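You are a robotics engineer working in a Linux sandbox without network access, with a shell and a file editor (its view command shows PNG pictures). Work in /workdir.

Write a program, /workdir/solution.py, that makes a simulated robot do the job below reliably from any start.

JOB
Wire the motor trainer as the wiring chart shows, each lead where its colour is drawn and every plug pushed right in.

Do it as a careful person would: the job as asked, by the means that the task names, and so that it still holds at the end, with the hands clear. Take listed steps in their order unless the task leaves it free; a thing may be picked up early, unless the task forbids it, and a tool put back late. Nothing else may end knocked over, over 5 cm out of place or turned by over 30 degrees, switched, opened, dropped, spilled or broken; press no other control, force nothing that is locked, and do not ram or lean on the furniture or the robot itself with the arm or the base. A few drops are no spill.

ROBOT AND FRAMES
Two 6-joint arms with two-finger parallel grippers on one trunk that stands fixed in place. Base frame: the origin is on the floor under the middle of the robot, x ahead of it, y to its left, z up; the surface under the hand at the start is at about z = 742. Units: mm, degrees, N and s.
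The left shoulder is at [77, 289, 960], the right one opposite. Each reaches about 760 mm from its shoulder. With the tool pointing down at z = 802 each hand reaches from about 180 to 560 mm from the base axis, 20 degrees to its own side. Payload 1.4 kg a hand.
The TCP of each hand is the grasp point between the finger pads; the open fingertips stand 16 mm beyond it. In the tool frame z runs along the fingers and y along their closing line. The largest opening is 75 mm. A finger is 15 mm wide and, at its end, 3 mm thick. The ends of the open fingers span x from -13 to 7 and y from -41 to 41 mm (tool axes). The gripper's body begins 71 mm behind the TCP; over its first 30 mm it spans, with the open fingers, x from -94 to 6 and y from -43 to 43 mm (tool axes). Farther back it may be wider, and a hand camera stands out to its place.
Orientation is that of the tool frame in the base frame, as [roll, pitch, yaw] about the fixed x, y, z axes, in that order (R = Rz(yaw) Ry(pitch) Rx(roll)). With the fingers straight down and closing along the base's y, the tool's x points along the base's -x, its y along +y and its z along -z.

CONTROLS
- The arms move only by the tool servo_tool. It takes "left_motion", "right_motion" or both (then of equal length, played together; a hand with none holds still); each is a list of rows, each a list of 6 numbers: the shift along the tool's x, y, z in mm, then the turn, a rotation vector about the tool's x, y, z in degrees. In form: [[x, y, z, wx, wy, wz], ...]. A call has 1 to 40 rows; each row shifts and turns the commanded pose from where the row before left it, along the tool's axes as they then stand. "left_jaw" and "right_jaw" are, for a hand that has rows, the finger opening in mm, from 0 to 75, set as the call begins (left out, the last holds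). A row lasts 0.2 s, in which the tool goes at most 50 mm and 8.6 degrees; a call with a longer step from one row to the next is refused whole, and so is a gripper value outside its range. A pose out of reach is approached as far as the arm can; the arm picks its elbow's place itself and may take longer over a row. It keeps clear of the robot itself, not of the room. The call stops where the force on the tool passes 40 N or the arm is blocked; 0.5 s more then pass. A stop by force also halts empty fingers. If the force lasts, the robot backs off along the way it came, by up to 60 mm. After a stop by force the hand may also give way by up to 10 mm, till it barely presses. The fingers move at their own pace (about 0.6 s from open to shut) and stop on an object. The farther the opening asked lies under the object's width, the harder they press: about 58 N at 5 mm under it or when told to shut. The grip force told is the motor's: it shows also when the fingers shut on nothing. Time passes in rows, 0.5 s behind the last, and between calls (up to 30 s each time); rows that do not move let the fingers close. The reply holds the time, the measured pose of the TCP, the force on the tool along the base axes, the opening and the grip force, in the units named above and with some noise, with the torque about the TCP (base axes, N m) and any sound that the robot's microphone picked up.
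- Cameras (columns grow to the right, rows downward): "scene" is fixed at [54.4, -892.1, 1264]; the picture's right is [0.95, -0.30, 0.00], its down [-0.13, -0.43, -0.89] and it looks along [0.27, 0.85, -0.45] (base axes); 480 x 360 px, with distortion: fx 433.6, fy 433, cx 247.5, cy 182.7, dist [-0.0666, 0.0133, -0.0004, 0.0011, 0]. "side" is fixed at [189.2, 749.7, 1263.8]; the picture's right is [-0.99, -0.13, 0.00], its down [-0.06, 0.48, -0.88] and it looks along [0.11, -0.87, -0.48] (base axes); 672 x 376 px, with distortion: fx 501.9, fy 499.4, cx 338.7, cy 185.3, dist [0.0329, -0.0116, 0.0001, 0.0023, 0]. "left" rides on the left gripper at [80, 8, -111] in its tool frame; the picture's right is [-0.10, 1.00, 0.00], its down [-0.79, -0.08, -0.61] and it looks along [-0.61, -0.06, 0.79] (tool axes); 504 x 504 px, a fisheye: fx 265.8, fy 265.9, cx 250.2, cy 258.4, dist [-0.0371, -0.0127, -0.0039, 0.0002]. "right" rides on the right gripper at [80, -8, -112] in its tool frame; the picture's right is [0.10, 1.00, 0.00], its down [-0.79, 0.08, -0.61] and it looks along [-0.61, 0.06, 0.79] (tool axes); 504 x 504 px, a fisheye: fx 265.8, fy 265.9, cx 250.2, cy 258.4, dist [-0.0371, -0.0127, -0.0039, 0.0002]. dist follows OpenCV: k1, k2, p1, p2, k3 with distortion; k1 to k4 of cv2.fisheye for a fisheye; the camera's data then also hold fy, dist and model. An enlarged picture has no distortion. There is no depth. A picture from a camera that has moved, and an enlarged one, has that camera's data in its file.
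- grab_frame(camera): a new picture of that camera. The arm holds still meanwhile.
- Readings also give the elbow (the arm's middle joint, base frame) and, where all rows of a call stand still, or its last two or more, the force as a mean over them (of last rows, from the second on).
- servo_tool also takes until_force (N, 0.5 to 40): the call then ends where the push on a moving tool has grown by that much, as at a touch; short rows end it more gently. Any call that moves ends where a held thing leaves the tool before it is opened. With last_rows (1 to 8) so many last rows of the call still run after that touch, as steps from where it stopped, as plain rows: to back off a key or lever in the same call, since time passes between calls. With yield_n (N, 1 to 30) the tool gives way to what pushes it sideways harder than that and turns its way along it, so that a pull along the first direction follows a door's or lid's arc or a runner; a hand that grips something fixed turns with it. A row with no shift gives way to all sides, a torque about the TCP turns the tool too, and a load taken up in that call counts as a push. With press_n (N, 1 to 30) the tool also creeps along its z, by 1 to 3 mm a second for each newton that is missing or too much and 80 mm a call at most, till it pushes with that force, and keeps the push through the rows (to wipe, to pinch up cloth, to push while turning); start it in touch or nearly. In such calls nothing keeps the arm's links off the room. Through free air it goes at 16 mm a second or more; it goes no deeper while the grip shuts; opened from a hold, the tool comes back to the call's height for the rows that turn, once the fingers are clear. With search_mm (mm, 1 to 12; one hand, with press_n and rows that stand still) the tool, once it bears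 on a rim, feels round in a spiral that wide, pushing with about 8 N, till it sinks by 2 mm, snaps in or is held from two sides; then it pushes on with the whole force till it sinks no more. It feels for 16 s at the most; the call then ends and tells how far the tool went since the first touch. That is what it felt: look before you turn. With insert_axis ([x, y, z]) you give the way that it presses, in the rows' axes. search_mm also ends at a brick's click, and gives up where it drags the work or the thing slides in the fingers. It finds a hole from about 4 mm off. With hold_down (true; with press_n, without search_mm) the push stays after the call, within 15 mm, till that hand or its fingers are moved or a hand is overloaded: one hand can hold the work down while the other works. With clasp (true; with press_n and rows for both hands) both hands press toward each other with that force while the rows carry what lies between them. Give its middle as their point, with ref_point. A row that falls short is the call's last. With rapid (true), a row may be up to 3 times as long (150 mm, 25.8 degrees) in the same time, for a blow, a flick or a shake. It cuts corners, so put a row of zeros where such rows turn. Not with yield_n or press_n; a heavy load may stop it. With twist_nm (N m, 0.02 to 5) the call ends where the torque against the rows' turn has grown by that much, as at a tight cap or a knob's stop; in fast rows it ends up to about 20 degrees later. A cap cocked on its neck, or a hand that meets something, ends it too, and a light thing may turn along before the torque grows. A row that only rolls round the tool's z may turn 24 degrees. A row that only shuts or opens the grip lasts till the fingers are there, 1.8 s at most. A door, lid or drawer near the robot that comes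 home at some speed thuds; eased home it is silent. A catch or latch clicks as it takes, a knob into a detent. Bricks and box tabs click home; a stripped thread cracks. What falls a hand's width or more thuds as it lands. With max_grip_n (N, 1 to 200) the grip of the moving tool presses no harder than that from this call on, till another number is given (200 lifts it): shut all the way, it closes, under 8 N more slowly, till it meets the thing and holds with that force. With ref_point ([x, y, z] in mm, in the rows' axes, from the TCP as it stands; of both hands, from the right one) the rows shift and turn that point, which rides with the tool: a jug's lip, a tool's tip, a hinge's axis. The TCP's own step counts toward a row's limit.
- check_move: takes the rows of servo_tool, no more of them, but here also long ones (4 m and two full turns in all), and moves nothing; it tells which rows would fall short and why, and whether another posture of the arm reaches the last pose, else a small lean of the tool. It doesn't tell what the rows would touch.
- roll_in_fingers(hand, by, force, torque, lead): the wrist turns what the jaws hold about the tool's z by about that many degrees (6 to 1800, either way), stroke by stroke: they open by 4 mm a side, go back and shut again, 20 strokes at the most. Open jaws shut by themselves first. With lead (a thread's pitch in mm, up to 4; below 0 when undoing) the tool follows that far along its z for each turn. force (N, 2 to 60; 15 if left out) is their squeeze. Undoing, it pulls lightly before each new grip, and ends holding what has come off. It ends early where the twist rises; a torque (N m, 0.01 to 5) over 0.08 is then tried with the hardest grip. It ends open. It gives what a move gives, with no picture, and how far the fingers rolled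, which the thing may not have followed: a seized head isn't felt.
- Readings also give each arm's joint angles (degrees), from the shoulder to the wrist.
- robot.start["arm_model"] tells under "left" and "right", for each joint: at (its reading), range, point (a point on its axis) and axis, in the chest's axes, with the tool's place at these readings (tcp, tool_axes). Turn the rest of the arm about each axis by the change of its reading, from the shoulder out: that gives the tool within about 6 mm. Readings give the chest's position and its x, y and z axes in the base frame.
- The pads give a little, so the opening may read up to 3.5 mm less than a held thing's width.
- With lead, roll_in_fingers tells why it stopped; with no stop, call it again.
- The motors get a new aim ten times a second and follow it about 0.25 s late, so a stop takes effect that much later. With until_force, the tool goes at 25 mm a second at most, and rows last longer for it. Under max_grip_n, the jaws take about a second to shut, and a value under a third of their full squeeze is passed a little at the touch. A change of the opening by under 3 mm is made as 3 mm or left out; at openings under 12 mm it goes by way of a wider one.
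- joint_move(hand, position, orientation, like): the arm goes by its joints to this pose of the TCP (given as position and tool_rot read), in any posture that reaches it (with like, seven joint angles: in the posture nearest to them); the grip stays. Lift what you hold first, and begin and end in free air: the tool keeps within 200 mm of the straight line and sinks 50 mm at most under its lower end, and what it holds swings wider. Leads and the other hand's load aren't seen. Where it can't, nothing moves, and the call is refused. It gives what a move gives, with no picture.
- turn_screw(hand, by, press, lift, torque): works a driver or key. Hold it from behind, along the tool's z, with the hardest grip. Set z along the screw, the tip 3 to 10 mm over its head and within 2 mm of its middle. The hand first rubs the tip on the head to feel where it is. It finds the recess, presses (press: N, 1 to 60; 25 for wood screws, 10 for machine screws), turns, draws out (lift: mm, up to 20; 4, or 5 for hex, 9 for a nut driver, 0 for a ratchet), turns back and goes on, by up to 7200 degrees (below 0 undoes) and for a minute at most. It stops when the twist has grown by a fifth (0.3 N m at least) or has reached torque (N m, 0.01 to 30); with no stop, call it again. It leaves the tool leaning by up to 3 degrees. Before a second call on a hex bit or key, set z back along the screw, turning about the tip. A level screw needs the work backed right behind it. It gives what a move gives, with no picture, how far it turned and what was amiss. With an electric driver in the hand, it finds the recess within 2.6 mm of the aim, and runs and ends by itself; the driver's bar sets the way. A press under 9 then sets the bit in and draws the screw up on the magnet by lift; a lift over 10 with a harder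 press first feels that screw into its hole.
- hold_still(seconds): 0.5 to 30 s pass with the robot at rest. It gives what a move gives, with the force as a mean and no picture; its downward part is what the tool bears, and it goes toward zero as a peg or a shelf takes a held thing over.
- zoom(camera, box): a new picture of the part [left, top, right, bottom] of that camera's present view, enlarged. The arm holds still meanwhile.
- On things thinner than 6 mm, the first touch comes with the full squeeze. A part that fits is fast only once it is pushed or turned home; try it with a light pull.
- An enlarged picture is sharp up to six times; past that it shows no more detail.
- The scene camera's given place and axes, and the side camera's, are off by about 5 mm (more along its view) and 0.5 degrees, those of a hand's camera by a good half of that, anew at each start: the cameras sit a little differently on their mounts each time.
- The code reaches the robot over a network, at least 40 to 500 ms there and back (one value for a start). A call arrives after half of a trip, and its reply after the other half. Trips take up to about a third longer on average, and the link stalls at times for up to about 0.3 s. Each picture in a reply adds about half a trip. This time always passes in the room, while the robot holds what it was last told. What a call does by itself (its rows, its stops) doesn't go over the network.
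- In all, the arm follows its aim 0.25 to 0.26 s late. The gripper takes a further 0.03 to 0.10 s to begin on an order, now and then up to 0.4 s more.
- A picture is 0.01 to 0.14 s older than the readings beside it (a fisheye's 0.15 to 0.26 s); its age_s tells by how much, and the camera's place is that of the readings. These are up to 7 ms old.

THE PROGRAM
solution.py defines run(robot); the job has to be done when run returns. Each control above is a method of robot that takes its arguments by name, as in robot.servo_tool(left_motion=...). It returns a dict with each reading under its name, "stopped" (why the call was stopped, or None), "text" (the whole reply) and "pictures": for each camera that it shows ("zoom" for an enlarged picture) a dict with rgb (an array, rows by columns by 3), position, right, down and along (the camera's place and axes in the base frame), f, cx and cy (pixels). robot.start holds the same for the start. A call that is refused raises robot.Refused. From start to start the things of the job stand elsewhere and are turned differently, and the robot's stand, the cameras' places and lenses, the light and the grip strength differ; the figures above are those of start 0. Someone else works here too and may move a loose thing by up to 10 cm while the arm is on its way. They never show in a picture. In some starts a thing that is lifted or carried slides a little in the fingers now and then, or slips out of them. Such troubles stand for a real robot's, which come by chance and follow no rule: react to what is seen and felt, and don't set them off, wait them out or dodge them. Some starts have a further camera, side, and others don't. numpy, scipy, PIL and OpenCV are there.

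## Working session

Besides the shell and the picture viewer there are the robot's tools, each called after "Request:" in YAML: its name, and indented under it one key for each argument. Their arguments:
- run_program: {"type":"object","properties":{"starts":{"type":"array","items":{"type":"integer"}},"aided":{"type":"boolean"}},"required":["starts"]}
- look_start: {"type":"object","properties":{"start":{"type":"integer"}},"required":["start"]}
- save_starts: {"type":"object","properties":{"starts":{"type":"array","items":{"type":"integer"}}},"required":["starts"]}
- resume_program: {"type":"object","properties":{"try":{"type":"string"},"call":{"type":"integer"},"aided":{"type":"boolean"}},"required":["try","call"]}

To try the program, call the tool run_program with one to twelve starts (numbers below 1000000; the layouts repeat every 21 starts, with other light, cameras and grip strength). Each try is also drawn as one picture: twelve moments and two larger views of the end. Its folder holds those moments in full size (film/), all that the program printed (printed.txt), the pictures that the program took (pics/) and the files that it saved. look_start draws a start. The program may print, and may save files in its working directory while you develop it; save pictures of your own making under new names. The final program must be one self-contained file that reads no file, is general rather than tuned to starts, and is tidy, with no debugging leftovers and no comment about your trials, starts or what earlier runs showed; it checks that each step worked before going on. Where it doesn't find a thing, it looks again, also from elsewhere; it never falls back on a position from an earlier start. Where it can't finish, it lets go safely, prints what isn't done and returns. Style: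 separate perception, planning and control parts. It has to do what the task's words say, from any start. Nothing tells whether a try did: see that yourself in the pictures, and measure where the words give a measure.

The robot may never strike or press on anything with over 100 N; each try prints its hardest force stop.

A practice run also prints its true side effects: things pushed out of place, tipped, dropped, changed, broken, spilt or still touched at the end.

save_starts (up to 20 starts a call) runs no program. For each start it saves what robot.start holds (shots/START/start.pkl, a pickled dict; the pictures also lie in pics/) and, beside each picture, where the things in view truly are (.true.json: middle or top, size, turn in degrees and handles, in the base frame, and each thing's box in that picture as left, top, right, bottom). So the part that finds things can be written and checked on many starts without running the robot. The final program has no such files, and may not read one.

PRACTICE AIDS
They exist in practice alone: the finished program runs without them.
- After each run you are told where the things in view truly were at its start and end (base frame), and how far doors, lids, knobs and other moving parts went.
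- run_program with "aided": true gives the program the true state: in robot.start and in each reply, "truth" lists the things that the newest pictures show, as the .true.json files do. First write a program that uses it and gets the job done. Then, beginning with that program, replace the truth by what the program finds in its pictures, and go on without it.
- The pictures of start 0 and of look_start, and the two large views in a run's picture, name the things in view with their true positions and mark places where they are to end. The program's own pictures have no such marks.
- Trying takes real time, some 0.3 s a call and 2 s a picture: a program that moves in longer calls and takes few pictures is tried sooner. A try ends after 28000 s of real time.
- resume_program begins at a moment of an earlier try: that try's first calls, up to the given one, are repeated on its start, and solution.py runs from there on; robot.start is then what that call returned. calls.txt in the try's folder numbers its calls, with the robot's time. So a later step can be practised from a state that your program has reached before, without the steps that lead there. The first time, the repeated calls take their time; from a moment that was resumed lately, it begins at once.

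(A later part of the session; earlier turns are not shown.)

Request:
run_program:
  starts: [105,106,107,108,109,110,111,112,113,115,117,118]

```text
start 105: the program ran to its end; ended at 1624 s after 858 calls; force stops 0; side effects: none; picture: runs/026_start105/film.png
truly, at the start (base frame, mm): red patch lead middle [292.0, 246.0, 745.0]; red plug middle [250.0, 156.0, 748.0], turned 162.0 degrees; red plug middle [290.0, 151.0, 748.0], turned 164.0 degrees; black patch lead middle [350.0, 220.0, 745.0]; black plug middle [329.0, 126.0, 748.0], turned -4.0 degrees; black plug middle [371.0, 125.0, 748.0], turned 2.0 degrees; yellow patch lead middle [534.0, 247.0, 745.0]; yellow plug middle [467.0, 177.0, 748.0], turned -29.0 degrees; yellow plug middle [503.0, 155.0, 748.0], turned -29.0 degrees; green patch lead middle [274.0, -375.0, 745.0]; green plug middle [234.0, -287.0, 748.0], turned -169.0 degrees; green plug middle [275.0, -278.0, 748.0], turned 13.0 degrees; blue patch lead middle [358.0, -416.0, 745.0]; blue plug middle [352.0, -319.0, 748.0], turned -9.0 degrees; blue plug middle [393.0, -326.0, 748.0], turned 170.0 degrees; orange patch lead middle [425.0, -369.0, 745.0]
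truly, at the end (base frame, mm): red patch lead middle [435.0, -28.0, 833.0]; red plug middle [416.0, 44.0, 803.0], turned -88.0 degrees; red plug middle [438.0, -49.0, 805.0], turned -81.0 degrees; black patch lead middle [361.0, -30.0, 809.0]; black plug middle [351.0, -76.0, 798.0], turned 22.0 degrees; black plug middle [420.0, 5.0, 803.0], turned 28.0 degrees; yellow patch lead middle [324.0, 1.0, 819.0]; yellow plug middle [334.0, -60.0, 803.0], turned -141.0 degrees; yellow plug middle [325.0, 35.0, 803.0], turned -51.0 degrees; green patch lead middle [335.0, -20.0, 841.0]; green plug middle [328.0, -5.0, 803.0], turned 62.0 degrees; green plug middle [339.0, -106.0, 803.0], turned -33.0 degrees; blue patch lead middle [384.0, -106.0, 831.0]; blue plug middle [442.0, -96.0, 803.0], turned 71.0 degrees; blue plug middle [344.0, -162.0, 803.0], turned -127.0 degrees; orange patch lead middle [400.0, -189.0, 863.0]

start 106: the program ran to its end; ended at 756 s after 488 calls; force stops 0; side effects: none; picture: runs/026_start106/film.png
truly, at the start (base frame, mm): red patch lead middle [196.0, 220.0, 745.0]; red plug middle [195.0, 122.0, 748.0], turned 12.0 degrees; red plug middle [236.0, 131.0, 748.0], turned 12.0 degrees; black patch lead middle [311.0, 227.0, 745.0]; black plug middle [274.0, 138.0, 748.0], turned -8.0 degrees; black plug middle [315.0, 130.0, 748.0], turned 166.0 degrees; yellow patch lead middle [461.0, 249.0, 745.0]; yellow plug middle [430.0, 157.0, 748.0], turned -5.0 degrees; yellow plug middle [471.0, 153.0, 748.0], turned -4.0 degrees; green patch lead middle [226.0, -417.0, 745.0]; green plug middle [210.0, -321.0, 748.0], turned 176.0 degrees; green plug middle [252.0, -324.0, 748.0], turned -3.0 degrees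; blue patch lead middle [289.0, -407.0, 745.0]; blue plug middle [286.0, -310.0, 748.0], turned -10.0 degrees; blue plug middle [328.0, -318.0, 748.0], turned 169.0 degrees; orange patch lead middle [418.0, -384.0, 745.0]
truly, at the end (base frame, mm): red patch lead middle [402.0, -44.0, 822.0]; red plug middle [385.0, -66.0, 803.0], turned -2.0 degrees; red plug middle [387.0, 30.0, 803.0], turned -127.0 degrees; black patch lead middle [298.0, 45.0, 814.0]; black plug middle [174.0, 86.0, 751.0], turned -155.0 degrees; black plug middle [382.0, -9.0, 803.0], turned -4.0 degrees; yellow patch lead middle [272.0, -1.0, 876.0]; yellow plug middle [282.0, -51.0, 803.0], turned 112.0 degrees; yellow plug middle [296.0, 44.0, 803.0], turned -81.0 degrees; green patch lead middle [226.0, -417.0, 745.0]; green plug middle [210.0, -321.0, 748.0], turned 176.0 degrees; green plug middle [252.0, -324.0, 748.0], turned -3.0 degrees; blue patch lead middle [289.0, -407.0, 745.0]; blue plug middle [286.0, -310.0, 748.0], turned -10.0 degrees; blue plug middle [328.0, -318.0, 748.0], turned 169.0 degrees; orange patch lead middle [418.0, -384.0, 745.0]

start 107: the program ran to its end; ended at 300 s after 258 calls; force stops 0; side effects: none; picture: runs/026_start107/film.png
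truly, at the start (base frame, mm): red patch lead middle [311.0, 361.0, 745.0]; red plug middle [314.0, 264.0, 748.0], turned 15.0 degrees; red plug middle [354.0, 274.0, 748.0], turned 15.0 degrees; black patch lead middle [442.0, 322.0, 745.0]; black plug middle [418.0, 228.0, 748.0], turned 0.0 degrees; black plug middle [460.0, 227.0, 748.0], turned 174.0 degrees; yellow patch lead middle [507.0, 318.0, 745.0]; yellow plug middle [509.0, 221.0, 748.0], turned 15.0 degrees; yellow plug middle [550.0, 231.0, 748.0], turned 15.0 degrees; green patch lead middle [335.0, -299.0, 745.0]; green plug middle [296.0, -210.0, 748.0], turned -170.0 degrees; green plug middle [337.0, -203.0, 748.0], turned 12.0 degrees; blue patch lead middle [401.0, -311.0, 745.0]; blue plug middle [381.0, -216.0, 748.0], turned 0.0 degrees; blue plug middle [423.0, -216.0, 748.0], turned 179.0 degrees; orange patch lead middle [491.0, -317.0, 745.0]
truly, at the end (base frame, mm): red patch lead middle [489.0, 208.0, 811.0]; red plug middle [497.0, 128.0, 803.0], turned -111.0 degrees; red plug middle [381.0, 250.0, 751.0], turned -97.0 degrees; black patch lead middle [442.0, 322.0, 745.0]; black plug middle [418.0, 228.0, 748.0], turned -2.0 degrees; black plug middle [460.0, 227.0, 748.0], turned 174.0 degrees; yellow patch lead middle [507.0, 318.0, 745.0]; yellow plug middle [509.0, 221.0, 748.0], turned 15.0 degrees; yellow plug middle [550.0, 231.0, 748.0], turned 15.0 degrees; green patch lead middle [335.0, -299.0, 745.0]; green plug middle [296.0, -210.0, 748.0], turned -170.0 degrees; green plug middle [337.0, -203.0, 748.0], turned 12.0 degrees; blue patch lead middle [401.0, -311.0, 745.0]; blue plug middle [381.0, -216.0, 748.0], turned 0.0 degrees; blue plug middle [423.0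, -216.0, 748.0], turned 179.0 degrees; orange patch lead middle [491.0, -317.0, 745.0]

start 108: the program ran to its end; ended at 511 s after 453 calls; force stops 0; side effects: none; picture: runs/026_start108/film.png
truly, at the start (base frame, mm): red patch lead middle [320.0, 318.0, 745.0]; red plug middle [308.0, 222.0, 748.0], turned 6.0 degrees; red plug middle [349.0, 226.0, 748.0], turned 6.0 degrees; black patch lead middle [421.0, 268.0, 745.0]; black plug middle [388.0, 177.0, 748.0], turned -6.0 degrees; black plug middle [429.0, 172.0, 748.0], turned 169.0 degrees; yellow patch lead middle [545.0, 288.0, 745.0]; yellow plug middle [499.0, 203.0, 748.0], turned -14.0 degrees; yellow plug middle [539.0, 192.0, 748.0], turned -14.0 degrees; green patch lead middle [377.0, -335.0, 746.0]; green plug middle [316.0, -252.0, 748.0], turned 25.0 degrees; green plug middle [359.0, -247.0, 748.0], turned 28.0 degrees; blue patch lead middle [429.0, -326.0, 746.0]; blue plug middle [400.0, -241.0, 748.0], turned -140.0 degrees; blue plug middle [438.0, -222.0, 748.0], turned -175.0 degrees; orange patch lead middle [515.0, -321.0, 745.0]
truly, at the end (base frame, mm): red patch lead middle [440.0, 164.0, 800.0]; red plug middle [320.0, 199.0, 751.0], turned 97.0 degrees; red plug middle [451.0, 88.0, 803.0], turned -130.0 degrees; black patch lead middle [421.0, 268.0, 745.0]; black plug middle [388.0, 177.0, 748.0], turned -6.0 degrees; black plug middle [429.0, 172.0, 748.0], turned 169.0 degrees; yellow patch lead middle [545.0, 288.0, 745.0]; yellow plug middle [499.0, 203.0, 748.0], turned -14.0 degrees; yellow plug middle [539.0, 192.0, 748.0], turned -14.0 degrees; green patch lead middle [377.0, -335.0, 746.0]; green plug middle [316.0,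 -252.0, 748.0], turned 25.0 degrees; green plug middle [359.0, -247.0, 748.0], turned 28.0 degrees; blue patch lead middle [429.0, -326.0, 746.0]; blue plug middle [400.0, -241.0, 748.0], turned -140.0 degrees; blue plug middle [438.0, -222.0, 748.0], turned -175.0 degrees; orange patch lead middle [515.0, -321.0, 745.0]

start 109: the program ran to its end; ended at 867 s after 541 calls; force stops 0; side effects: mt blue lead a is still touched; mt blue lead b is still touched; picture: runs/026_start109/film.png
truly, at the start (base frame, mm): red patch lead middle [311.0, 260.0, 745.0]; red plug middle [293.0, 164.0, 748.0], turned 3.0 degrees; red plug middle [335.0, 166.0, 748.0], turned 3.0 degrees; black patch lead middle [448.0, 215.0, 745.0]; black plug middle [405.0, 128.0, 748.0], turned -12.0 degrees; black plug middle [446.0, 118.0, 748.0], turned 163.0 degrees; yellow patch lead middle [525.0, 263.0, 745.0]; yellow plug middle [507.0, 167.0, 748.0], turned 3.0 degrees; yellow plug middle [549.0, 169.0, 748.0], turned 4.0 degrees; green patch lead middle [366.0, -404.0, 746.0]; green plug middle [322.0, -316.0, 748.0], turned 16.0 degrees; green plug middle [355.0, -312.0, 748.0], turned 18.0 degrees; blue patch lead middle [415.0, -380.0, 747.0]; blue plug middle [400.0, -286.0, 748.0], turned -1.0 degrees; blue plug middle [441.0, -285.0, 748.0], turned -5.0 degrees; orange patch lead middle [523.0, -422.0, 745.0]
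truly, at the end (base frame, mm): red patch lead middle [481.0, 17.0, 828.0]; red plug middle [457.0, -31.0, 803.0], turned 38.0 degrees; red plug middle [427.0, 61.0, 803.0], turned -133.0 degrees; black patch lead middle [392.0, -1.0, 823.0]; black plug middle [414.0, -39.0, 803.0], turned -28.0 degrees; black plug middle [435.0, 22.0, 805.0], turned -45.0 degrees; yellow patch lead middle [327.0, -7.0, 881.0]; yellow plug middle [355.0, -50.0, 803.0], turned 172.0 degrees; yellow plug middle [337.0, 44.0, 803.0], turned -104.0 degrees; green patch lead middle [320.0, -158.0, 793.0]; green plug middle [363.0, -95.0, 803.0], turned -47.0 degrees; green plug middle [385.0, -239.0, 749.0], turned 80.0 degrees; blue patch lead middle [320.0, -229.0, 750.0]; blue plug middle [401.0, -265.0, 748.0], turned 64.0 degrees; blue plug middle [404.0, -280.0, 748.0], turned 63.0 degrees; orange patch lead middle [523.0, -422.0, 745.0]

start 110: the program ran to its end; ended at 922 s after 664 calls; force stops 0; side effects: none; picture: runs/026_start110/film.png
truly, at the start (base frame, mm): red patch lead middle [413.0, 271.0, 745.0]; red plug middle [416.0, 174.0, 748.0], turned 15.0 degrees; red plug middle [456.0, 184.0, 748.0], turned 15.0 degrees; black patch lead middle [527.0, 281.0, 745.0]; black plug middle [507.0, 186.0, 748.0], turned 2.0 degrees; black plug middle [549.0, 186.0, 748.0], turned 176.0 degrees; yellow patch lead middle [699.0, 265.0, 745.0]; yellow plug middle [665.0, 174.0, 748.0], turned -6.0 degrees; yellow plug middle [706.0, 169.0, 748.0], turned -6.0 degrees; green patch lead middle [457.0, -347.0, 747.0]; green plug middle [422.0, -255.0, 748.0], turned -170.0 degrees; green plug middle [462.0, -252.0, 748.0], turned -173.0 degrees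; blue patch lead middle [508.0, -361.0, 746.0]; blue plug middle [497.0, -266.0, 748.0], turned 177.0 degrees; blue plug middle [539.0, -268.0, 748.0], turned 173.0 degrees; orange patch lead middle [605.0, -366.0, 745.0]
truly, at the end (base frame, mm): red patch lead middle [583.0, 44.0, 831.0]; red plug middle [531.0, 86.0, 803.0], turned -89.0 degrees; red plug middle [554.0, -7.0, 803.0], turned -66.0 degrees; black patch lead middle [494.0, 42.0, 872.0]; black plug middle [510.0, -13.0, 803.0], turned -105.0 degrees; black plug middle [536.0, 47.0, 803.0], turned 8.0 degrees; yellow patch lead middle [407.0, 27.0, 845.0]; yellow plug middle [439.0, 75.0, 803.0], turned -85.0 degrees; yellow plug middle [451.0, -20.0, 803.0], turned 5.0 degrees; green patch lead middle [475.0, -154.0, 821.0]; green plug middle [407.0, -232.0, 761.0], turned 31.0 degrees; green plug middle [457.0, -66.0, 803.0], turned -171.0 degrees; blue patch lead middle [444.0, -246.0, 746.0]; blue plug middle [529.0, -243.0, 748.0], turned -75.0 degrees; blue plug middle [541.0, -264.0, 751.0], turned 169.0 degrees; orange patch lead middle [605.0, -366.0, 745.0]

start 111: the program ran to its end; ended at 511 s after 399 calls; force stops 0; side effects: none; picture: runs/026_start111/film.png
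truly, at the start (base frame, mm): red patch lead middle [325.0, 331.0, 745.0]; red plug middle [326.0, 234.0, 748.0], turned 14.0 degrees; red plug middle [367.0, 243.0, 748.0], turned 14.0 degrees; black patch lead middle [442.0, 333.0, 745.0]; black plug middle [408.0, 243.0, 748.0], turned -6.0 degrees; black plug middle [450.0, 237.0, 748.0], turned 168.0 degrees; yellow patch lead middle [557.0, 331.0, 745.0]; yellow plug middle [517.0, 242.0, 748.0], turned -10.0 degrees; yellow plug middle [558.0, 234.0, 748.0], turned -10.0 degrees; green patch lead middle [389.0, -275.0, 746.0]; green plug middle [317.0, -211.0, 748.0], turned 36.0 degrees; green plug middle [350.0, -186.0, 748.0], turned 36.0 degrees; blue patch lead middle [415.0, -285.0, 746.0]; blue plug middle [404.0, -188.0, 748.0], turned -175.0 degrees; blue plug middle [447.0, -194.0, 748.0], turned 174.0 degrees; orange patch lead middle [501.0, -320.0, 745.0]
truly, at the end (base frame, mm): red patch lead middle [456.0, 205.0, 804.0]; red plug middle [335.0, 215.0, 751.0], turned 107.0 degrees; red plug middle [480.0, 132.0, 803.0], turned -122.0 degrees; black patch lead middle [442.0, 333.0, 745.0]; black plug middle [408.0, 243.0, 748.0], turned -6.0 degrees; black plug middle [450.0, 237.0, 748.0], turned 168.0 degrees; yellow patch lead middle [557.0, 331.0, 745.0]; yellow plug middle [517.0, 242.0, 748.0], turned -10.0 degrees; yellow plug middle [558.0, 234.0, 748.0], turned -10.0 degrees; green patch lead middle [389.0, -275.0, 746.0]; green plug middle [317.0, -211.0, 748.0], turned 36.0 degrees; green plug middle [350.0, -186.0, 748.0], turned 36.0 degrees; blue patch lead middle [415.0, -285.0, 746.0]; blue plug middle [404.0, -188.0, 748.0], turned -175.0 degrees; blue plug middle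 [447.0, -194.0, 748.0], turned 174.0 degrees; orange patch lead middle [501.0, -320.0, 745.0]

start 112: the program ran to its end; ended at 1089 s after 724 calls; force stops 0; side effects: none; picture: runs/026_start112/film.png
truly, at the start (base frame, mm): red patch lead middle [258.0, 338.0, 745.0]; red plug middle [235.0, 244.0, 748.0], turned -1.0 degrees; red plug middle [277.0, 243.0, 748.0], turned -1.0 degrees; black patch lead middle [361.0, 355.0, 745.0]; black plug middle [345.0, 260.0, 748.0], turned 5.0 degrees; black plug middle [386.0, 262.0, 748.0], turned 179.0 degrees; yellow patch lead middle [503.0, 325.0, 745.0]; yellow plug middle [468.0, 234.0, 748.0], turned -7.0 degrees; yellow plug middle [509.0, 228.0, 748.0], turned -7.0 degrees; green patch lead middle [312.0, -320.0, 745.0]; green plug middle [272.0, -232.0, 748.0], turned -169.0 degrees; green plug middle [313.0, -223.0, 748.0], turned 13.0 degrees; blue patch lead middle [401.0, -288.0, 745.0]; blue plug middle [361.0, -199.0, 748.0], turned 12.0 degrees; blue plug middle [402.0, -191.0, 748.0], turned -169.0 degrees; orange patch lead middle [479.0, -286.0, 745.0]
truly, at the end (base frame, mm): red patch lead middle [395.0, 62.0, 822.0]; red plug middle [406.0, 41.0, 803.0], turned 19.0 degrees; red plug middle [392.0, 137.0, 803.0], turned -131.0 degrees; black patch lead middle [374.0, 30.0, 831.0]; black plug middle [362.0, 40.0, 803.0], turned -118.0 degrees; black plug middle [393.0, 97.0, 803.0], turned 6.0 degrees; yellow patch lead middle [276.0, 96.0, 853.0]; yellow plug middle [302.0, 39.0, 803.0], turned 165.0 degrees; yellow plug middle [300.0, 135.0, 803.0], turned -88.0 degrees; green patch lead middle [268.0, 54.0, 839.0]; green plug middle [301.0, 95.0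, 803.0], turned 153.0 degrees; green plug middle [303.0, -7.0, 803.0], turned -19.0 degrees; blue patch lead middle [401.0, -288.0, 745.0]; blue plug middle [361.0, -199.0, 748.0], turned 12.0 degrees; blue plug middle [402.0, -191.0, 748.0], turned -169.0 degrees; orange patch lead middle [479.0, -286.0, 745.0]

start 113: the program ran to its end; ended at 815 s after 522 calls; force stops 1, the hardest at 42 N; side effects: none; picture: runs/026_start113/film.png
truly, at the start (base frame, mm): red patch lead middle [248.0, 224.0, 745.0]; red plug middle [217.0, 132.0, 748.0], turned -5.0 degrees; red plug middle [259.0, 128.0, 748.0], turned -6.0 degrees; black patch lead middle [307.0, 225.0, 745.0]; black plug middle [299.0, 129.0, 748.0], turned 9.0 degrees; black plug middle [341.0, 135.0, 748.0], turned -176.0 degrees; yellow patch lead middle [431.0, 244.0, 745.0]; yellow plug middle [419.0, 147.0, 748.0], turned 7.0 degrees; yellow plug middle [460.0, 151.0, 748.0], turned 7.0 degrees; green patch lead middle [249.0, -383.0, 745.0]; green plug middle [226.0, -288.0, 748.0], turned 180.0 degrees; green plug middle [268.0, -288.0, 748.0], turned 2.0 degrees; blue patch lead middle [339.0, -406.0, 745.0]; blue plug middle [319.0, -311.0, 748.0], turned 0.0 degrees; blue plug middle [361.0, -311.0, 748.0], turned 179.0 degrees; orange patch lead middle [400.0, -369.0, 745.0]
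truly, at the end (base frame, mm): red patch lead middle [302.0, 255.0, 753.0]; red plug middle [261.0, 174.0, 748.0], turned -86.0 degrees; red plug middle [387.0, 229.0, 748.0], turned 19.0 degrees; black patch lead middle [289.0, 33.0, 817.0]; black plug middle [338.0, 90.0, 751.0], turned -100.0 degrees; black plug middle [368.0, 2.0, 803.0], turned -38.0 degrees; yellow patch lead middle [430.0, 244.0, 745.0]; yellow plug middle [418.0, 147.0, 748.0], turned -174.0 degrees; yellow plug middle [460.0, 151.0, 748.0], turned 7.0 degrees; green patch lead middle [249.0, -383.0, 745.0]; green plug middle [226.0, -288.0, 748.0], turned 180.0 degrees; green plug middle [268.0, -288.0, 748.0], turned 2.0 degrees; blue patch lead middle [339.0, -406.0, 745.0]; blue plug middle [319.0, -311.0, 748.0], turned 0.0 degrees; blue plug middle [361.0, -311.0, 748.0], turned 179.0 degrees; orange patch lead middle [400.0, -369.0, 745.0]

start 115: the program ran to its end; ended at 594 s after 387 calls; force stops 0; side effects: none; picture: runs/026_start115/film.png
truly, at the start (base frame, mm): red patch lead middle [323.0, 354.0, 746.0]; red plug middle [270.0, 272.0, 748.0], turned 160.0 degrees; red plug middle [303.0, 263.0, 748.0], turned 156.0 degrees; black patch lead middle [372.0, 319.0, 746.0]; black plug middle [358.0, 225.0, 748.0], turned 3.0 degrees; black plug middle [399.0, 225.0, 748.0], turned 3.0 degrees; yellow patch lead middle [491.0, 323.0, 745.0]; yellow plug middle [453.0, 234.0, 748.0], turned -9.0 degrees; yellow plug middle [494.0, 227.0, 748.0], turned -9.0 degrees; green patch lead middle [304.0, -280.0, 745.0]; green plug middle [278.0, -187.0, 748.0], turned -178.0 degrees; green plug middle [320.0, -185.0, 748.0], turned 4.0 degrees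; blue patch lead middle [392.0, -315.0, 745.0]; blue plug middle [358.0, -224.0, 748.0], turned 8.0 degrees; blue plug middle [399.0, -219.0, 748.0], turned -173.0 degrees; orange patch lead middle [506.0, -150.0, 745.0]
truly, at the end (base frame, mm): red patch lead middle [396.0, 77.0, 823.0]; red plug middle [376.0, 142.0, 803.0], turned -130.0 degrees; red plug middle [387.0, 46.0, 803.0], turned 168.0 degrees; black patch lead middle [347.0, 56.0, 829.0]; black plug middle [343.0, 47.0, 803.0], turned 47.0 degrees; black plug middle [376.0, 102.0, 803.0], turned -171.0 degrees; yellow patch lead middle [249.0, 95.0, 835.0]; yellow plug middle [283.0, 47.0, 803.0], turned 129.0 degrees; yellow plug middle [284.0, 143.0, 803.0], turned -60.0 degrees; green patch lead middle [251.0, 46.0, 837.0]; green plug middle [284.0, 103.0, 803.0], turned 169.0 degrees; green plug middle [283.0, 1.0, 803.0], turned -25.0 degrees; blue patch lead middle [392.0, -315.0, 745.0]; blue plug middle [358.0, -224.0, 748.0], turned 8.0 degrees; blue plug middle [399.0, -219.0, 748.0], turned -173.0 degrees; orange patch lead middle [506.0, -150.0, 745.0]

start 117: the program ran to its end; ended at 258 s after 178 calls; force stops 0; side effects: none; picture: runs/026_start117/film.png
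truly, at the start (base frame, mm): red patch lead middle [197.0, 266.0, 745.0]; red plug middle [176.0, 171.0, 748.0], turned 0.0 degrees; red plug middle [218.0, 171.0, 748.0], turned 0.0 degrees; black patch lead middle [363.0, 288.0, 745.0]; black plug middle [295.0, 219.0, 748.0], turned -30.0 degrees; black plug middle [330.0, 197.0, 748.0], turned 144.0 degrees; yellow patch lead middle [456.0, 301.0, 745.0]; yellow plug middle [398.0, 223.0, 748.0], turned -23.0 degrees; yellow plug middle [436.0, 206.0, 748.0], turned -23.0 degrees; green patch lead middle [201.0, -336.0, 745.0]; green plug middle [206.0, -239.0, 748.0], turned 163.0 degrees; green plug middle [247.0, -251.0, 748.0], turned -15.0 degrees; blue patch lead middle [350.0, -354.0, 746.0]; blue plug middle [308.0, -271.0, 748.0], turned 12.0 degrees; blue plug middle [343.0, -255.0, 748.0], turned 12.0 degrees; orange patch lead middle [382.0, -372.0, 746.0]
truly, at the end (base frame, mm): red patch lead middle [197.0, 266.0, 745.0]; red plug middle [176.0, 171.0, 748.0], turned 0.0 degrees; red plug middle [218.0, 171.0, 748.0], turned 0.0 degrees; black patch lead middle [363.0, 288.0, 745.0]; black plug middle [295.0, 219.0, 748.0], turned -30.0 degrees; black plug middle [330.0, 197.0, 748.0], turned 144.0 degrees; yellow patch lead middle [456.0, 301.0, 745.0]; yellow plug middle [398.0, 223.0, 748.0], turned -23.0 degrees; yellow plug middle [436.0, 206.0, 748.0], turned -23.0 degrees; green patch lead middle [201.0, -336.0, 745.0]; green plug middle [206.0, -239.0, 748.0], turned 163.0 degrees; green plug middle [247.0, -251.0, 748.0], turned -15.0 degrees; blue patch lead middle [350.0, -354.0, 746.0]; blue plug middle [308.0, -271.0, 748.0], turned 12.0 degrees; blue plug middle [343.0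, -255.0, 748.0], turned 12.0 degrees; orange patch lead middle [382.0, -372.0, 746.0]

start 118: the program ran to its end; ended at 1139 s after 650 calls; force stops 0; side effects: none; picture: runs/026_start118/film.png
truly, at the start (base frame, mm): red patch lead middle [330.0, 290.0, 745.0]; red plug middle [290.0, 202.0, 748.0], turned -11.0 degrees; red plug middle [331.0, 193.0, 748.0], turned -12.0 degrees; black patch lead middle [419.0, 300.0, 745.0]; black plug middle [376.0, 214.0, 748.0], turned -12.0 degrees; black plug middle [417.0, 203.0, 748.0], turned 162.0 degrees; yellow patch lead middle [539.0, 268.0, 745.0]; yellow plug middle [553.0, 172.0, 748.0], turned 22.0 degrees; yellow plug middle [592.0, 187.0, 748.0], turned 23.0 degrees; green patch lead middle [335.0, -317.0, 745.0]; green plug middle [295.0, -229.0, 748.0], turned -170.0 degrees; green plug middle [337.0, -221.0, 748.0], turned 10.0 degrees; blue patch lead middle [399.0, -341.0, 745.0]; blue plug middle [399.0, -247.0, 748.0], turned 170.0 degrees; blue plug middle [438.0, -251.0, 748.0], turned -11.0 degrees; orange patch lead middle [467.0, -350.0, 745.0]
truly, at the end (base frame, mm): red patch lead middle [505.0, 23.0, 840.0]; red plug middle [478.0, -9.0, 803.0], turned 27.0 degrees; red plug middle [470.0, 87.0, 803.0], turned -135.0 degrees; black patch lead middle [427.0, 51.0, 825.0]; black plug middle [434.0, -7.0, 803.0], turned 170.0 degrees; black plug middle [468.0, 47.0, 803.0], turned 9.0 degrees; yellow patch lead middle [416.0, 62.0, 858.0]; yellow plug middle [378.0, 91.0, 803.0], turned -89.0 degrees; yellow plug middle [374.0, -5.0, 803.0], turned -22.0 degrees; green patch lead middle [359.0, 25.0, 821.0]; green plug middle [376.0, 51.0, 803.0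], turned 26.0 degrees; green plug middle [372.0, -51.0, 803.0], turned -28.0 degrees; blue patch lead middle [440.0, -113.0, 833.0]; blue plug middle [370.0, -107.0, 803.0], turned -57.0 degrees; blue plug middle [476.0, -55.0, 803.0], turned 138.0 degrees; orange patch lead middle [381.0, -88.0, 870.0]
```

```bash
cd /workdir; sed -i "s/t=re.sub(r'\\\\s+',' ',l.strip())\[:90\]/t=re.sub(r'\\\\s+',' ',l.strip()).replace('the ','')[:42]/" sm; ./sm 026 4 | cut -c1-900
```

```text
## 026_start105 |red@25 h22? h21? h22? M S0 |red@89 <108 stop the held thing left th> <108 !! plug isn't between fingers> |red@111 <126 !! plug isn't between fingers> |red@128 TURN <140 stop the held thing left th> <140 !! plug isn't between fingers> |red@142 TURN |bla@159 h10? h10 M S1 |bla@218 <230 !! plug isn't between fingers> |bla@232 <246 stop the force on the tool > ... <858 END real 2500 cpu 98>
## 026_start106 |red@25 h30 h30 M S0 |red@83 h19 S4 |bla@127 h25 M M M M M S1 |bla@225 <245 stop the held thing left th> <247 !! plug isn't between fingers> |bla@250 <307 !! no loose black plug is in sigh> |bla@307 <311 !! black plug can't be reached> |bla@311 <363 !! no loose black plug is in sigh> |yel@363 h29 S2 |yel@408 h13? h24? S8 |gre@452 ... <488 END real 976 cpu 83>
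## 026_start107 |red@25 h18 h18 M M M M S0(None) |red@120 <127 !! arm is held back> |red@127 <134 !! arm is held back> |red@134 <141 !! arm is held back> |red@141 <148 !! arm is held back> |bla@148 TURN ... <258 END real 357 cpu 59>
## 026_start108 |red@25 h24 M S0(None) |red@79 <86 !! arm is held back> |red@86 <93 !! arm is held back> |red@93 <100 !! arm is held back> |red@100 <107 !! arm is held back> |bla@107 ... <453 END real 593 cpu 165>
## 026_start109 |red@25 h22 S0 |red@71 <74 !! there is no free way> |red@74 h37? h38? h31 M <130 stop the arm was blocked; t> S4!(8.97) S4 |bla@149 h10? h10 h10 S1 |bla@198 MOVED[-2.7 -5.6 -0.5] 18 h7 MOVED[-16.9 25.1 8. ] 1 h-10? h-32? <248 stop the force on the tool > <248 !! arm met something on its way> |bla@253 h2 h21 S6 |yel@331 h23 S2 |yel@375 h18 S8 |gre@418 h18? h18 S9 |gre@467 <470 !! green plug can't be reached> |gre@470 <473 !! green plug can't be reached> |gre@473 ... <541 END real 1281 cpu 76>
## 026_start110 |red@25 h16 S0 |red@69 h34 M M M <138 stop the arm was blocked; t> S4!(None) S4(None) |bla@157 h18 h19? S1(3.97) <213 stop the arm was blocked; t> S1! |bla@218 <224 !! plug isn't where it was seen> |bla@224 <236 !! plug isn't between fingers> |bla@238 h19 <266 stop the force on the tool > <266 !! arm met something on its way> |bla@271 h35 S6 |yel@319 TOW h21 M S2 |yel@373 h21 S8 |gre@415 h20 M S9 |gre@473 <480 !! arm is held back> |gre@480 ... <664 END real 1263 cpu 84>
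## 026_start111 |red@25 h21 S0 |red@68 <75 !! arm is held back> |red@75 <82 !! arm is held back> |red@82 <89 !! arm is held back> |red@89 <96 !! arm is held back> |bla@96 ... <399 END real 494 cpu 96>
## 026_start112 |red@25 h25 S0 |red@68 h21 S4 |bla@109 h16? h15 S1(10.92) S1! |bla@174 h-1? h21? h19? S6 |yel@222 h27 S2 |yel@264 <270 !! plug isn't where it was seen> |yel@270 <291 stop the held thing left th> <293 !! plug isn't between fingers> |yel@296 h19 S8 |gre@338 h18 S9 |gre@381 h24 S3 |blu@427 <474 !! no loose blue plug is in sight> |blu@474 <521 !! no loose blue plug is in sight> |blu@521 ... <724 END real 1400 cpu 98>
## 026_start113 |red@25 <52 !! OpenCV(4.12.0) /io/opencv/modul> |red@57 <82 !! OpenCV(4.12.0) /io/opencv/modul> |red@87 <113 !! OpenCV(4.12.0) /io/opencv/modu> |red@118 h57 h57 h23 M M M M M M h22 M M M M M M <305 !! pin doesn't find its socket> |red@310 ... <522 END real 1048 cpu 69>
## 026_start115 |red@25 h19 S0 |red@69 <94 HEARD thud> h25 S4 |bla@112 h10? h10 S1 |bla@158 h10 S6 |yel@200 h24? h24? S2 |yel@246 h16 S8 |gre@287 h21 S9 |gre@330 h19 S3 |blu@374 MOVED[ 4.4 -1.4 -0.4] 11 MOVED[-5.2 1.6 0.6] 2 <387 !! there is no free way> |blu@387 <387 !! there is no free way> |blu@387 <387 !! there is no free way> |blu@387 <387 !! there is no free way> |blu@387 ... <387 END real 898 cpu 37>
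## 026_start117 |red@29 <40 !! arm is held back> |red@40 <80 !! no loose red plug is in sight> |red@80 <105 !! arm is held back> |red@105 <120 !! arm is held back> |red@120 ... <178 END real 265 cpu 69>
## 026_start118 |red@25 h21 S0 |red@69 <72 !! there is no free way> |red@72 h30 S4 |bla@115 h10? h12 S1 |bla@160 h21 S6 |yel@202 h24 S2 |yel@252 h19 S8 |gre@293 h18 S9 |gre@338 <351 !! plug isn't between fingers> |gre@353 h26? h26? <400 stop the arm was blocked; t> S3!(10.58) S3 |blu@420 h13? h14 S10 |blu@469 h15 S5 |ora@510 h14? h13? h15? S11 |ora@560 <579 stop the held thing left th> <579 !! plug isn't between fingers> |ora@582 h15 S7 <649 REVIEW {9: [], 10: [], 5: [], 11: [], > <650 END real 1651 cpu 51>
```

```bash
cd /workdir; wc -l src/*.py; cat src/a_geometry.py src/h_room.py
```

```text
  205 src/a_geometry.py
  303 src/b_panel.py
   65 src/c_chart.py
  335 src/d_plugs.py
  136 src/h_room.py
  231 src/i_plans.py
  101 src/m_arm.py
  235 src/n_skills.py
  160 src/y_search.py
  179 src/z_job.py
 1950 total
"""Wires the motor trainer as its chart shows.

Each plug is pinched near its rear end, swung pin-down in a light grip against a wall of the
trainer, lined up over its socket by the hand's camera and pushed in until it snaps home.

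Units are mm, degrees and N. Poses are 4 x 4 matrices. The panel frame lies in the middle of
the trainer's top: x to the right, y away from the robot, z up.
"""
import contextlib
import copy
import functools
import itertools
from dataclasses import dataclass

import cv2
import numpy as np
from scipy.optimize import least_squares, linear_sum_assignment
from scipy.spatial.transform import Rotation

# ---------------------------------------------------------------------------------------------
# Dimensions of the things
# ---------------------------------------------------------------------------------------------

TABLE_Z = 742.0
PANEL_Z = 792.0
PANEL_HALF = np.array([145.0, 99.0])
SOCKET_NAMES = ["+12 V", "0 V", "controller SPEED", "controller DIR", "V+", "OUT 1",
                "GND", "OUT 2", "driver SPEED", "driver DIR", "M 1", "M 2"]
SOCKETS = np.array([[-119, 34, 0], [-79, 34, 0], [-119, -58, 0], [-79, -58, 0],
                    [-23, 46, 0], [23, 46, 0], [-23, 2, 0], [23, 2, 0],
                    [-23, -58, 0], [23, -58, 0], [79, -58, 0], [119, -58, 0]], float)
SOCKET_RADIUS = 9.0
PRINTED_FRAMES = np.array([[-138.82, -59.16, 1.18, 90.82], [-138.82, -59.16, -91.78, -6.19],
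                           [-45.82, 47.82, -90.78, 90.82], [60.19, 137.82, -90.78, 90.82]])

PIN_LENGTH = 16.0
PLUG_RADIUS = 6.0

UP = np.array([0.0, 0.0, 1.0])


# ---------------------------------------------------------------------------------------------
# Geometry
# ---------------------------------------------------------------------------------------------

def norm(v):
    return np.linalg.norm(v, axis=-1)


def unit(v):
    v = np.asarray(v, float)
    return v / (norm(v)[..., None] + 1e-12)


def sin(angle):
    return np.sin(np.radians(angle))


def cos(angle):
    return np.cos(np.radians(angle))


def atan2(y, x):
    return np.degrees(np.arctan2(y, x))


def wrap(angle):
    return (angle + 180) % 360 - 180


def azimuth(v):
    return atan2(v[1], v[0])


def heading(angle):
    return np.array([cos(angle), sin(angle), 0.0])


def rot_x(angle):
    c, s = cos(angle), sin(angle)
    return np.array([[1, 0, 0], [0, c, -s], [0, s, c]])


def rot_y(angle):
    c, s = cos(angle), sin(angle)
    return np.array([[c, 0, s], [0, 1, 0], [-s, 0, c]])


def rot_z(angle):
    c, s = cos(angle), sin(angle)
    return np.array([[c, -s, 0], [s, c, 0], [0, 0, 1]])


def rot(vector):
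    return cv2.Rodrigues(np.radians(np.asarray(vector, float)))[0]


def rot_vector(R):
    return Rotation.from_matrix(R).as_rotvec(degrees=True)


def pose(R, p):
    T = np.eye(4)
    T[:3, :3], T[:3, 3] = R, p
    return T


def inverse(T):
    return pose(T[:3, :3].T, -T[:3, :3].T @ T[:3, 3])


def apply(T, points):
    return np.asarray(points, float) @ T[:3, :3].T + T[:3, 3]


def shifted(T, shift):
    return pose(T[:3, :3], T[:3, 3] + shift)


def step_pose(step):
    """The pose that a shift and a rotation vector stand for."""
    return pose(rot(step[3:6]), step[:3])


def pose_step(T):
    return np.r_[T[:3, 3], rot_vector(T[:3, :3])]


# ---------------------------------------------------------------------------------------------
# The arms' kinematics
# ---------------------------------------------------------------------------------------------

HANDS = {"left": 1, "right": -1}
UPPER_ARM, FOREARM, WRIST_LINK, ELBOW_OFFSET = 264.0, 252.2, 73.8, 13.77
WRIST_TO_TCP = np.array([44.0, 0.0, 166.4])
JOINT_MIN = np.array([-148.0, -88.0, 25.0, -88.0, 2.0, -118.0])
JOINT_MAX = np.array([173.0, 118.0, 175.0, 88.0, 178.0, 118.0])
JOINT_STIFFNESS = np.array([80.0, 80.0, 80.0, 10.0, 10.0, 10.0])  # N m / rad


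def shoulder(hand):
    return np.array([60.0, 300.0 * HANDS[hand], 960.0])


def chain(hand, q):
    """The tool's pose, and a point on and the direction of each joint's axis."""
    s = HANDS[hand]
    R1 = rot_z(-s * q[0])
    p2 = shoulder(hand) + 20 * R1[:, 0]
    p3 = p2 + UPPER_ARM * (R1 @ rot_y(q[1]))[:, 2]
    p4 = p3 + FOREARM * (R1 @ rot_y(q[1] + q[2] - ELBOW_OFFSET))[:, 2]
    R4 = R1 @ rot_y(q[1] + q[2] + q[3])
    p5 = p4 + WRIST_LINK * R4[:, 2]
    R5 = R4 @ rot_x(-s * (q[4] - 90))
    R6 = R5 @ rot_z(-s * q[5])
    points = np.array([shoulder(hand), p2, p3, p4, p5, p5])
    axes = np.array([-s * UP, R1[:, 1], R1[:, 1], R1[:, 1], -s * R4[:, 0], -s * R5[:, 2]])
    return pose(R6, p5 + R6 @ WRIST_TO_TCP), points, axes


def forward(hand, q):
    return chain(hand, q)[0]


def joints_for(hand, T):
    """Joint angles for a pose of the tool; out of reach, those of the stretched arm."""
    s, R = HANDS[hand], T[:3, :3]
    wrist = T[:3, 3] - R @ WRIST_TO_TCP - shoulder(hand)
    swing = azimuth(wrist)
    M = rot_z(-swing) @ R
    pitch = atan2(M[0, 2], M[2, 2]) % 360
    lean = np.degrees(np.arcsin(np.clip(-M[1, 2], -1, 1)))
    roll = azimuth((rot_y(pitch) @ rot_x(lean)).T @ M[:, 0])
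    r = norm(wrist[:2]) - 20 - WRIST_LINK * sin(pitch)
    z = wrist[2] - WRIST_LINK * cos(pitch)
    c = (r * r + z * z - UPPER_ARM ** 2 - FOREARM ** 2) / (2 * UPPER_ARM * FOREARM)
    elbow = np.degrees(np.arccos(np.clip(c, -1, 1)))
    lift = atan2(r, z) - atan2(FOREARM * sin(elbow), UPPER_ARM + FOREARM * cos(elbow))
    elbow += ELBOW_OFFSET
    return np.array([-s * swing, lift, elbow, pitch - lift - elbow, 90 - s * lean, -s * roll])


def joint_margin(q):
    return min((q - JOINT_MIN).min(), (JOINT_MAX - q).min())


def joint_give(hand, q, point, force):
    """How far the soft joints have to be commanded ahead to exert a force at a point."""
    T, points, axes = chain(hand, q)
    torque = np.cross(axes, apply(T, point) - points) @ force / 1000
    return np.degrees(torque / JOINT_STIFFNESS)


def hand_pose(place, facing, tilt=0.0, roll=0.0, point=(0, 0, 0)):
    """The pose that brings a point of the tool to a place.

    The hand faces the way that its camera looks, and tilt leans the fingers that way.
    """
    R = rot_z(facing) @ rot_y(180 - tilt) @ rot_x(roll)
    return pose(R, place - R @ np.asarray(point, float))


def read_pose(reply, hand):
    R = Rotation.from_euler("xyz", reply[hand + "_tool_rot"], degrees=True).as_matrix()
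    return pose(R, reply[hand + "_position"])


# ---------------------------------------------------------------------------------------------
# Planning: free space and paths
# ---------------------------------------------------------------------------------------------

# Balls that fill the hand, in the tool frame: x, y, z, radius. A finger's y counts from its pad.
FINGER_BALLS = np.array([[5, 1.5, 14, 2], [-3, 1.5, 14, 2], [-11, 3, 4, 3], [2, 5, -5, 5],
                         [-27, 5, -12, 5], [-42, 7, -27, 7], [-2, 10, -40, 10], [-57, 9, -42, 9]])
BODY_BALLS = np.array([[x, y, z, r] for x, z, r in ((-85, -62, 10), (-84, -84, 10), (-4, -84, 10))
                       for y in (-33, 0, 33)]
                      + [[-44, -20, -92, 24], [-44, 20, -92, 24], [-44, 0, -130, 36],
                         [85, 0, -118, 22], [40, 0, -128, 15]], float)


def box_distance(points, low, high):
    beyond = np.maximum(np.asarray(low) - points, points - np.asarray(high))
    return norm(np.maximum(beyond, 0)) + np.minimum(beyond.max(-1), 0)


def blend(hand, start, goal, mm, degrees):
    """Poses along a straight leg, with the wrist's joints turning evenly."""
    q0, q1 = joints_for(hand, start), joints_for(hand, goal)
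    shift = goal[:3, 3] - start[:3, 3]
    turn = max(np.abs(q1 - q0)[3:].max(), norm(rot_vector(start[:3, :3].T @ goal[:3, :3])))
    count = int(max(1, np.ceil(norm(shift) / mm), np.ceil(turn / degrees)))
    while True:
        poses = [pose(forward(hand, q0 + share * (q1 - q0))[:3, :3], start[:3, 3] + share * shift)
                 for share in np.arange(1, count) / count] + [goal]
        if all(norm(rot_vector(a[:3, :3].T @ b[:3, :3])) < 8.4 for a, b in zip([start] + poses, poses)):
            return poses
        count += 1 + count // 4


class Room:
    """What the hands have to keep clear of."""

    MOUNT = ([-300, -470, 825], [165, 470, 900])
    MOTOR = ([78, -12, 0], [120, 72, 38])
    CHART = ([-214, -190, -100], [214, 165, 4])
    WALL_BEHIND_CHART = 42.0
    EDGE_BEFORE_CHART = 340.0

    def __init__(self, calibration):
        self.calibration = calibration
        self.plugged = {}
        self.chart = None

    def chart_pose(self):
        """As measured, or else about where a chart behind the trainer would stand."""
        if self.chart is not None:
            return self.chart
        return pose(CHART_TURN, self.calibration.panel[:3, 3] + [165, -20, 135])

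    def socket(self, index):
        return apply(self.calibration.panel, SOCKETS[index])

    def distance(self, points, may_touch=0.0):
        """From points to the nearest thing; may_touch is added for the table and the panel."""
        local = apply(inverse(self.calibration.panel), points)
        raised = local + np.multiply.outer(may_touch, UP)
        on_chart = apply(inverse(self.chart_pose()), points)
        distances = [raised[:, 2] + PANEL_Z - TABLE_Z,
                     box_distance(raised, [*-PANEL_HALF, -100], [*PANEL_HALF, 0]),
                     box_distance(local, *self.MOTOR), box_distance(points, *self.MOUNT),
                     box_distance(on_chart, *self.CHART),
                     self.chart_pose()[0, 3] + self.WALL_BEHIND_CHART - points[:, 0]]
        for socket in self.plugged:
            distances.append(box_distance(local - SOCKETS[socket], [0, 0, 0], [0, 0, 40]) - 6)
        return np.min(distances, 0)

    def is_free(self, place):
        """Whether a loose plug's middle can be at a place."""
        return self.distance(place[None])[0] > 1

    def elbow_room(self, place):
        """How far a place on the table lies from its edge and from what stands round it."""
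        local = apply(inverse(self.calibration.panel), place)
        chart = self.chart_pose()[:2, 3]
        return min(box_distance(local[:2], -PANEL_HALF, PANEL_HALF) + 30, place[0] - self.MOUNT[1][0],
                   box_distance(place[:2] - chart, [-35, self.CHART[0][0]], [99, self.CHART[1][0]]),
                   chart[0] + self.WALL_BEHIND_CHART - place[0], place[0] - chart[0] + self.EDGE_BEFORE_CHART + 30)

    def clearance(self, hand, T, jaw):
        """How far the arm stays from everything; the fingertips may reach down to a surface."""
        _, joints, axes = chain(hand, joints_for(hand, T))
        finger = FINGER_BALLS + [0, jaw / 2, 0, 0]
        balls = np.vstack([finger, finger * [1, -1, 1, 1], BODY_BALLS])
        points = np.vstack([apply(T, balls[:, :3]), joints[3], joints[4], joints[2:4].mean(0),
                            joints[4] + 65 * HANDS[hand] * axes[4]])
        radii = np.r_[balls[:, 3], 45, 42, 40, 42]
        may_touch = np.where(np.arange(len(points)) < 2 * len(finger), 12.0, 0.0)
        return (self.distance(points, may_touch) - radii).min()

    def reaches(self, hand, T, margin=3.0):
        return joint_margin(joints_for(hand, self.calibration.reading_for(hand, T))) > margin

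    def slack(self, hand, poses, jaw):
        """The least of clearance and joint margin along a path through poses."""
        steps = [T for a, b in zip(poses, poses[1:]) for T in blend(hand, a, b, 25, 8)]
        return min(min(self.clearance(hand, T, jaw), joint_margin(joints_for(hand, T)) + 6)
                   for T in steps)

    def above(self, hand, T, height, jaw):
        """A pose over another at a height, drawn toward open space where it has to be."""
        lifted = shifted(T, UP * max(0.0, height - T[2, 3]))
        open_space = np.array([330.0, 0.6 * lifted[1, 3], lifted[2, 3]])
        options = [shifted(lifted, unit(open_space - lifted[:3, 3]) * d) for d in range(0, 141, 20)]
        return max(options, key=lambda T: min(self.clearance(hand, T, jaw), 25,
                                              joint_margin(joints_for(hand, T)) + 20))

    def route(self, hand, start, goal, jaw, height):
        """Poses that lead from start to goal, crossing at a height or over it."""
        wanted = min(12.0, self.clearance(hand, start, jaw), self.clearance(hand, goal, jaw)) - 3
        routes = []
        for level in (height, height + 40, height + 90):
            poses = [self.above(hand, start, level, jaw), self.above(hand, goal, level, jaw), goal]
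            middle = hand_pose(np.array([340.0, (start[1, 3] + goal[1, 3]) / 2, level + 20]), 0, 15)
            for way in (poses, [poses[0], middle, *poses[1:]]):
                routes.append((self.slack(hand, [start, *way], jaw), way))
                if routes[-1][0] > min(wanted, 7):
                    return way
        slack, way = max(routes, key=lambda route: route[0])
        note("  tight route", slack, wanted)  #dev
        return way if slack > min(wanted, 0) else None


def parking_pose(hand):
    return hand_pose(np.array([270.0, 420.0 * HANDS[hand], 1000.0]), 0)


def viewpoint(calibration, hand, target, facing, steepness, distance):
    """The pose from which the hand's camera sees a target clear of the fingers."""
    ahead = 12
    point = calibration.mount[hand][:3, 3] + distance * np.array([-sin(ahead), 0, cos(ahead)])
    return hand_pose(target, facing, steepness - ahead, 0, point)
```

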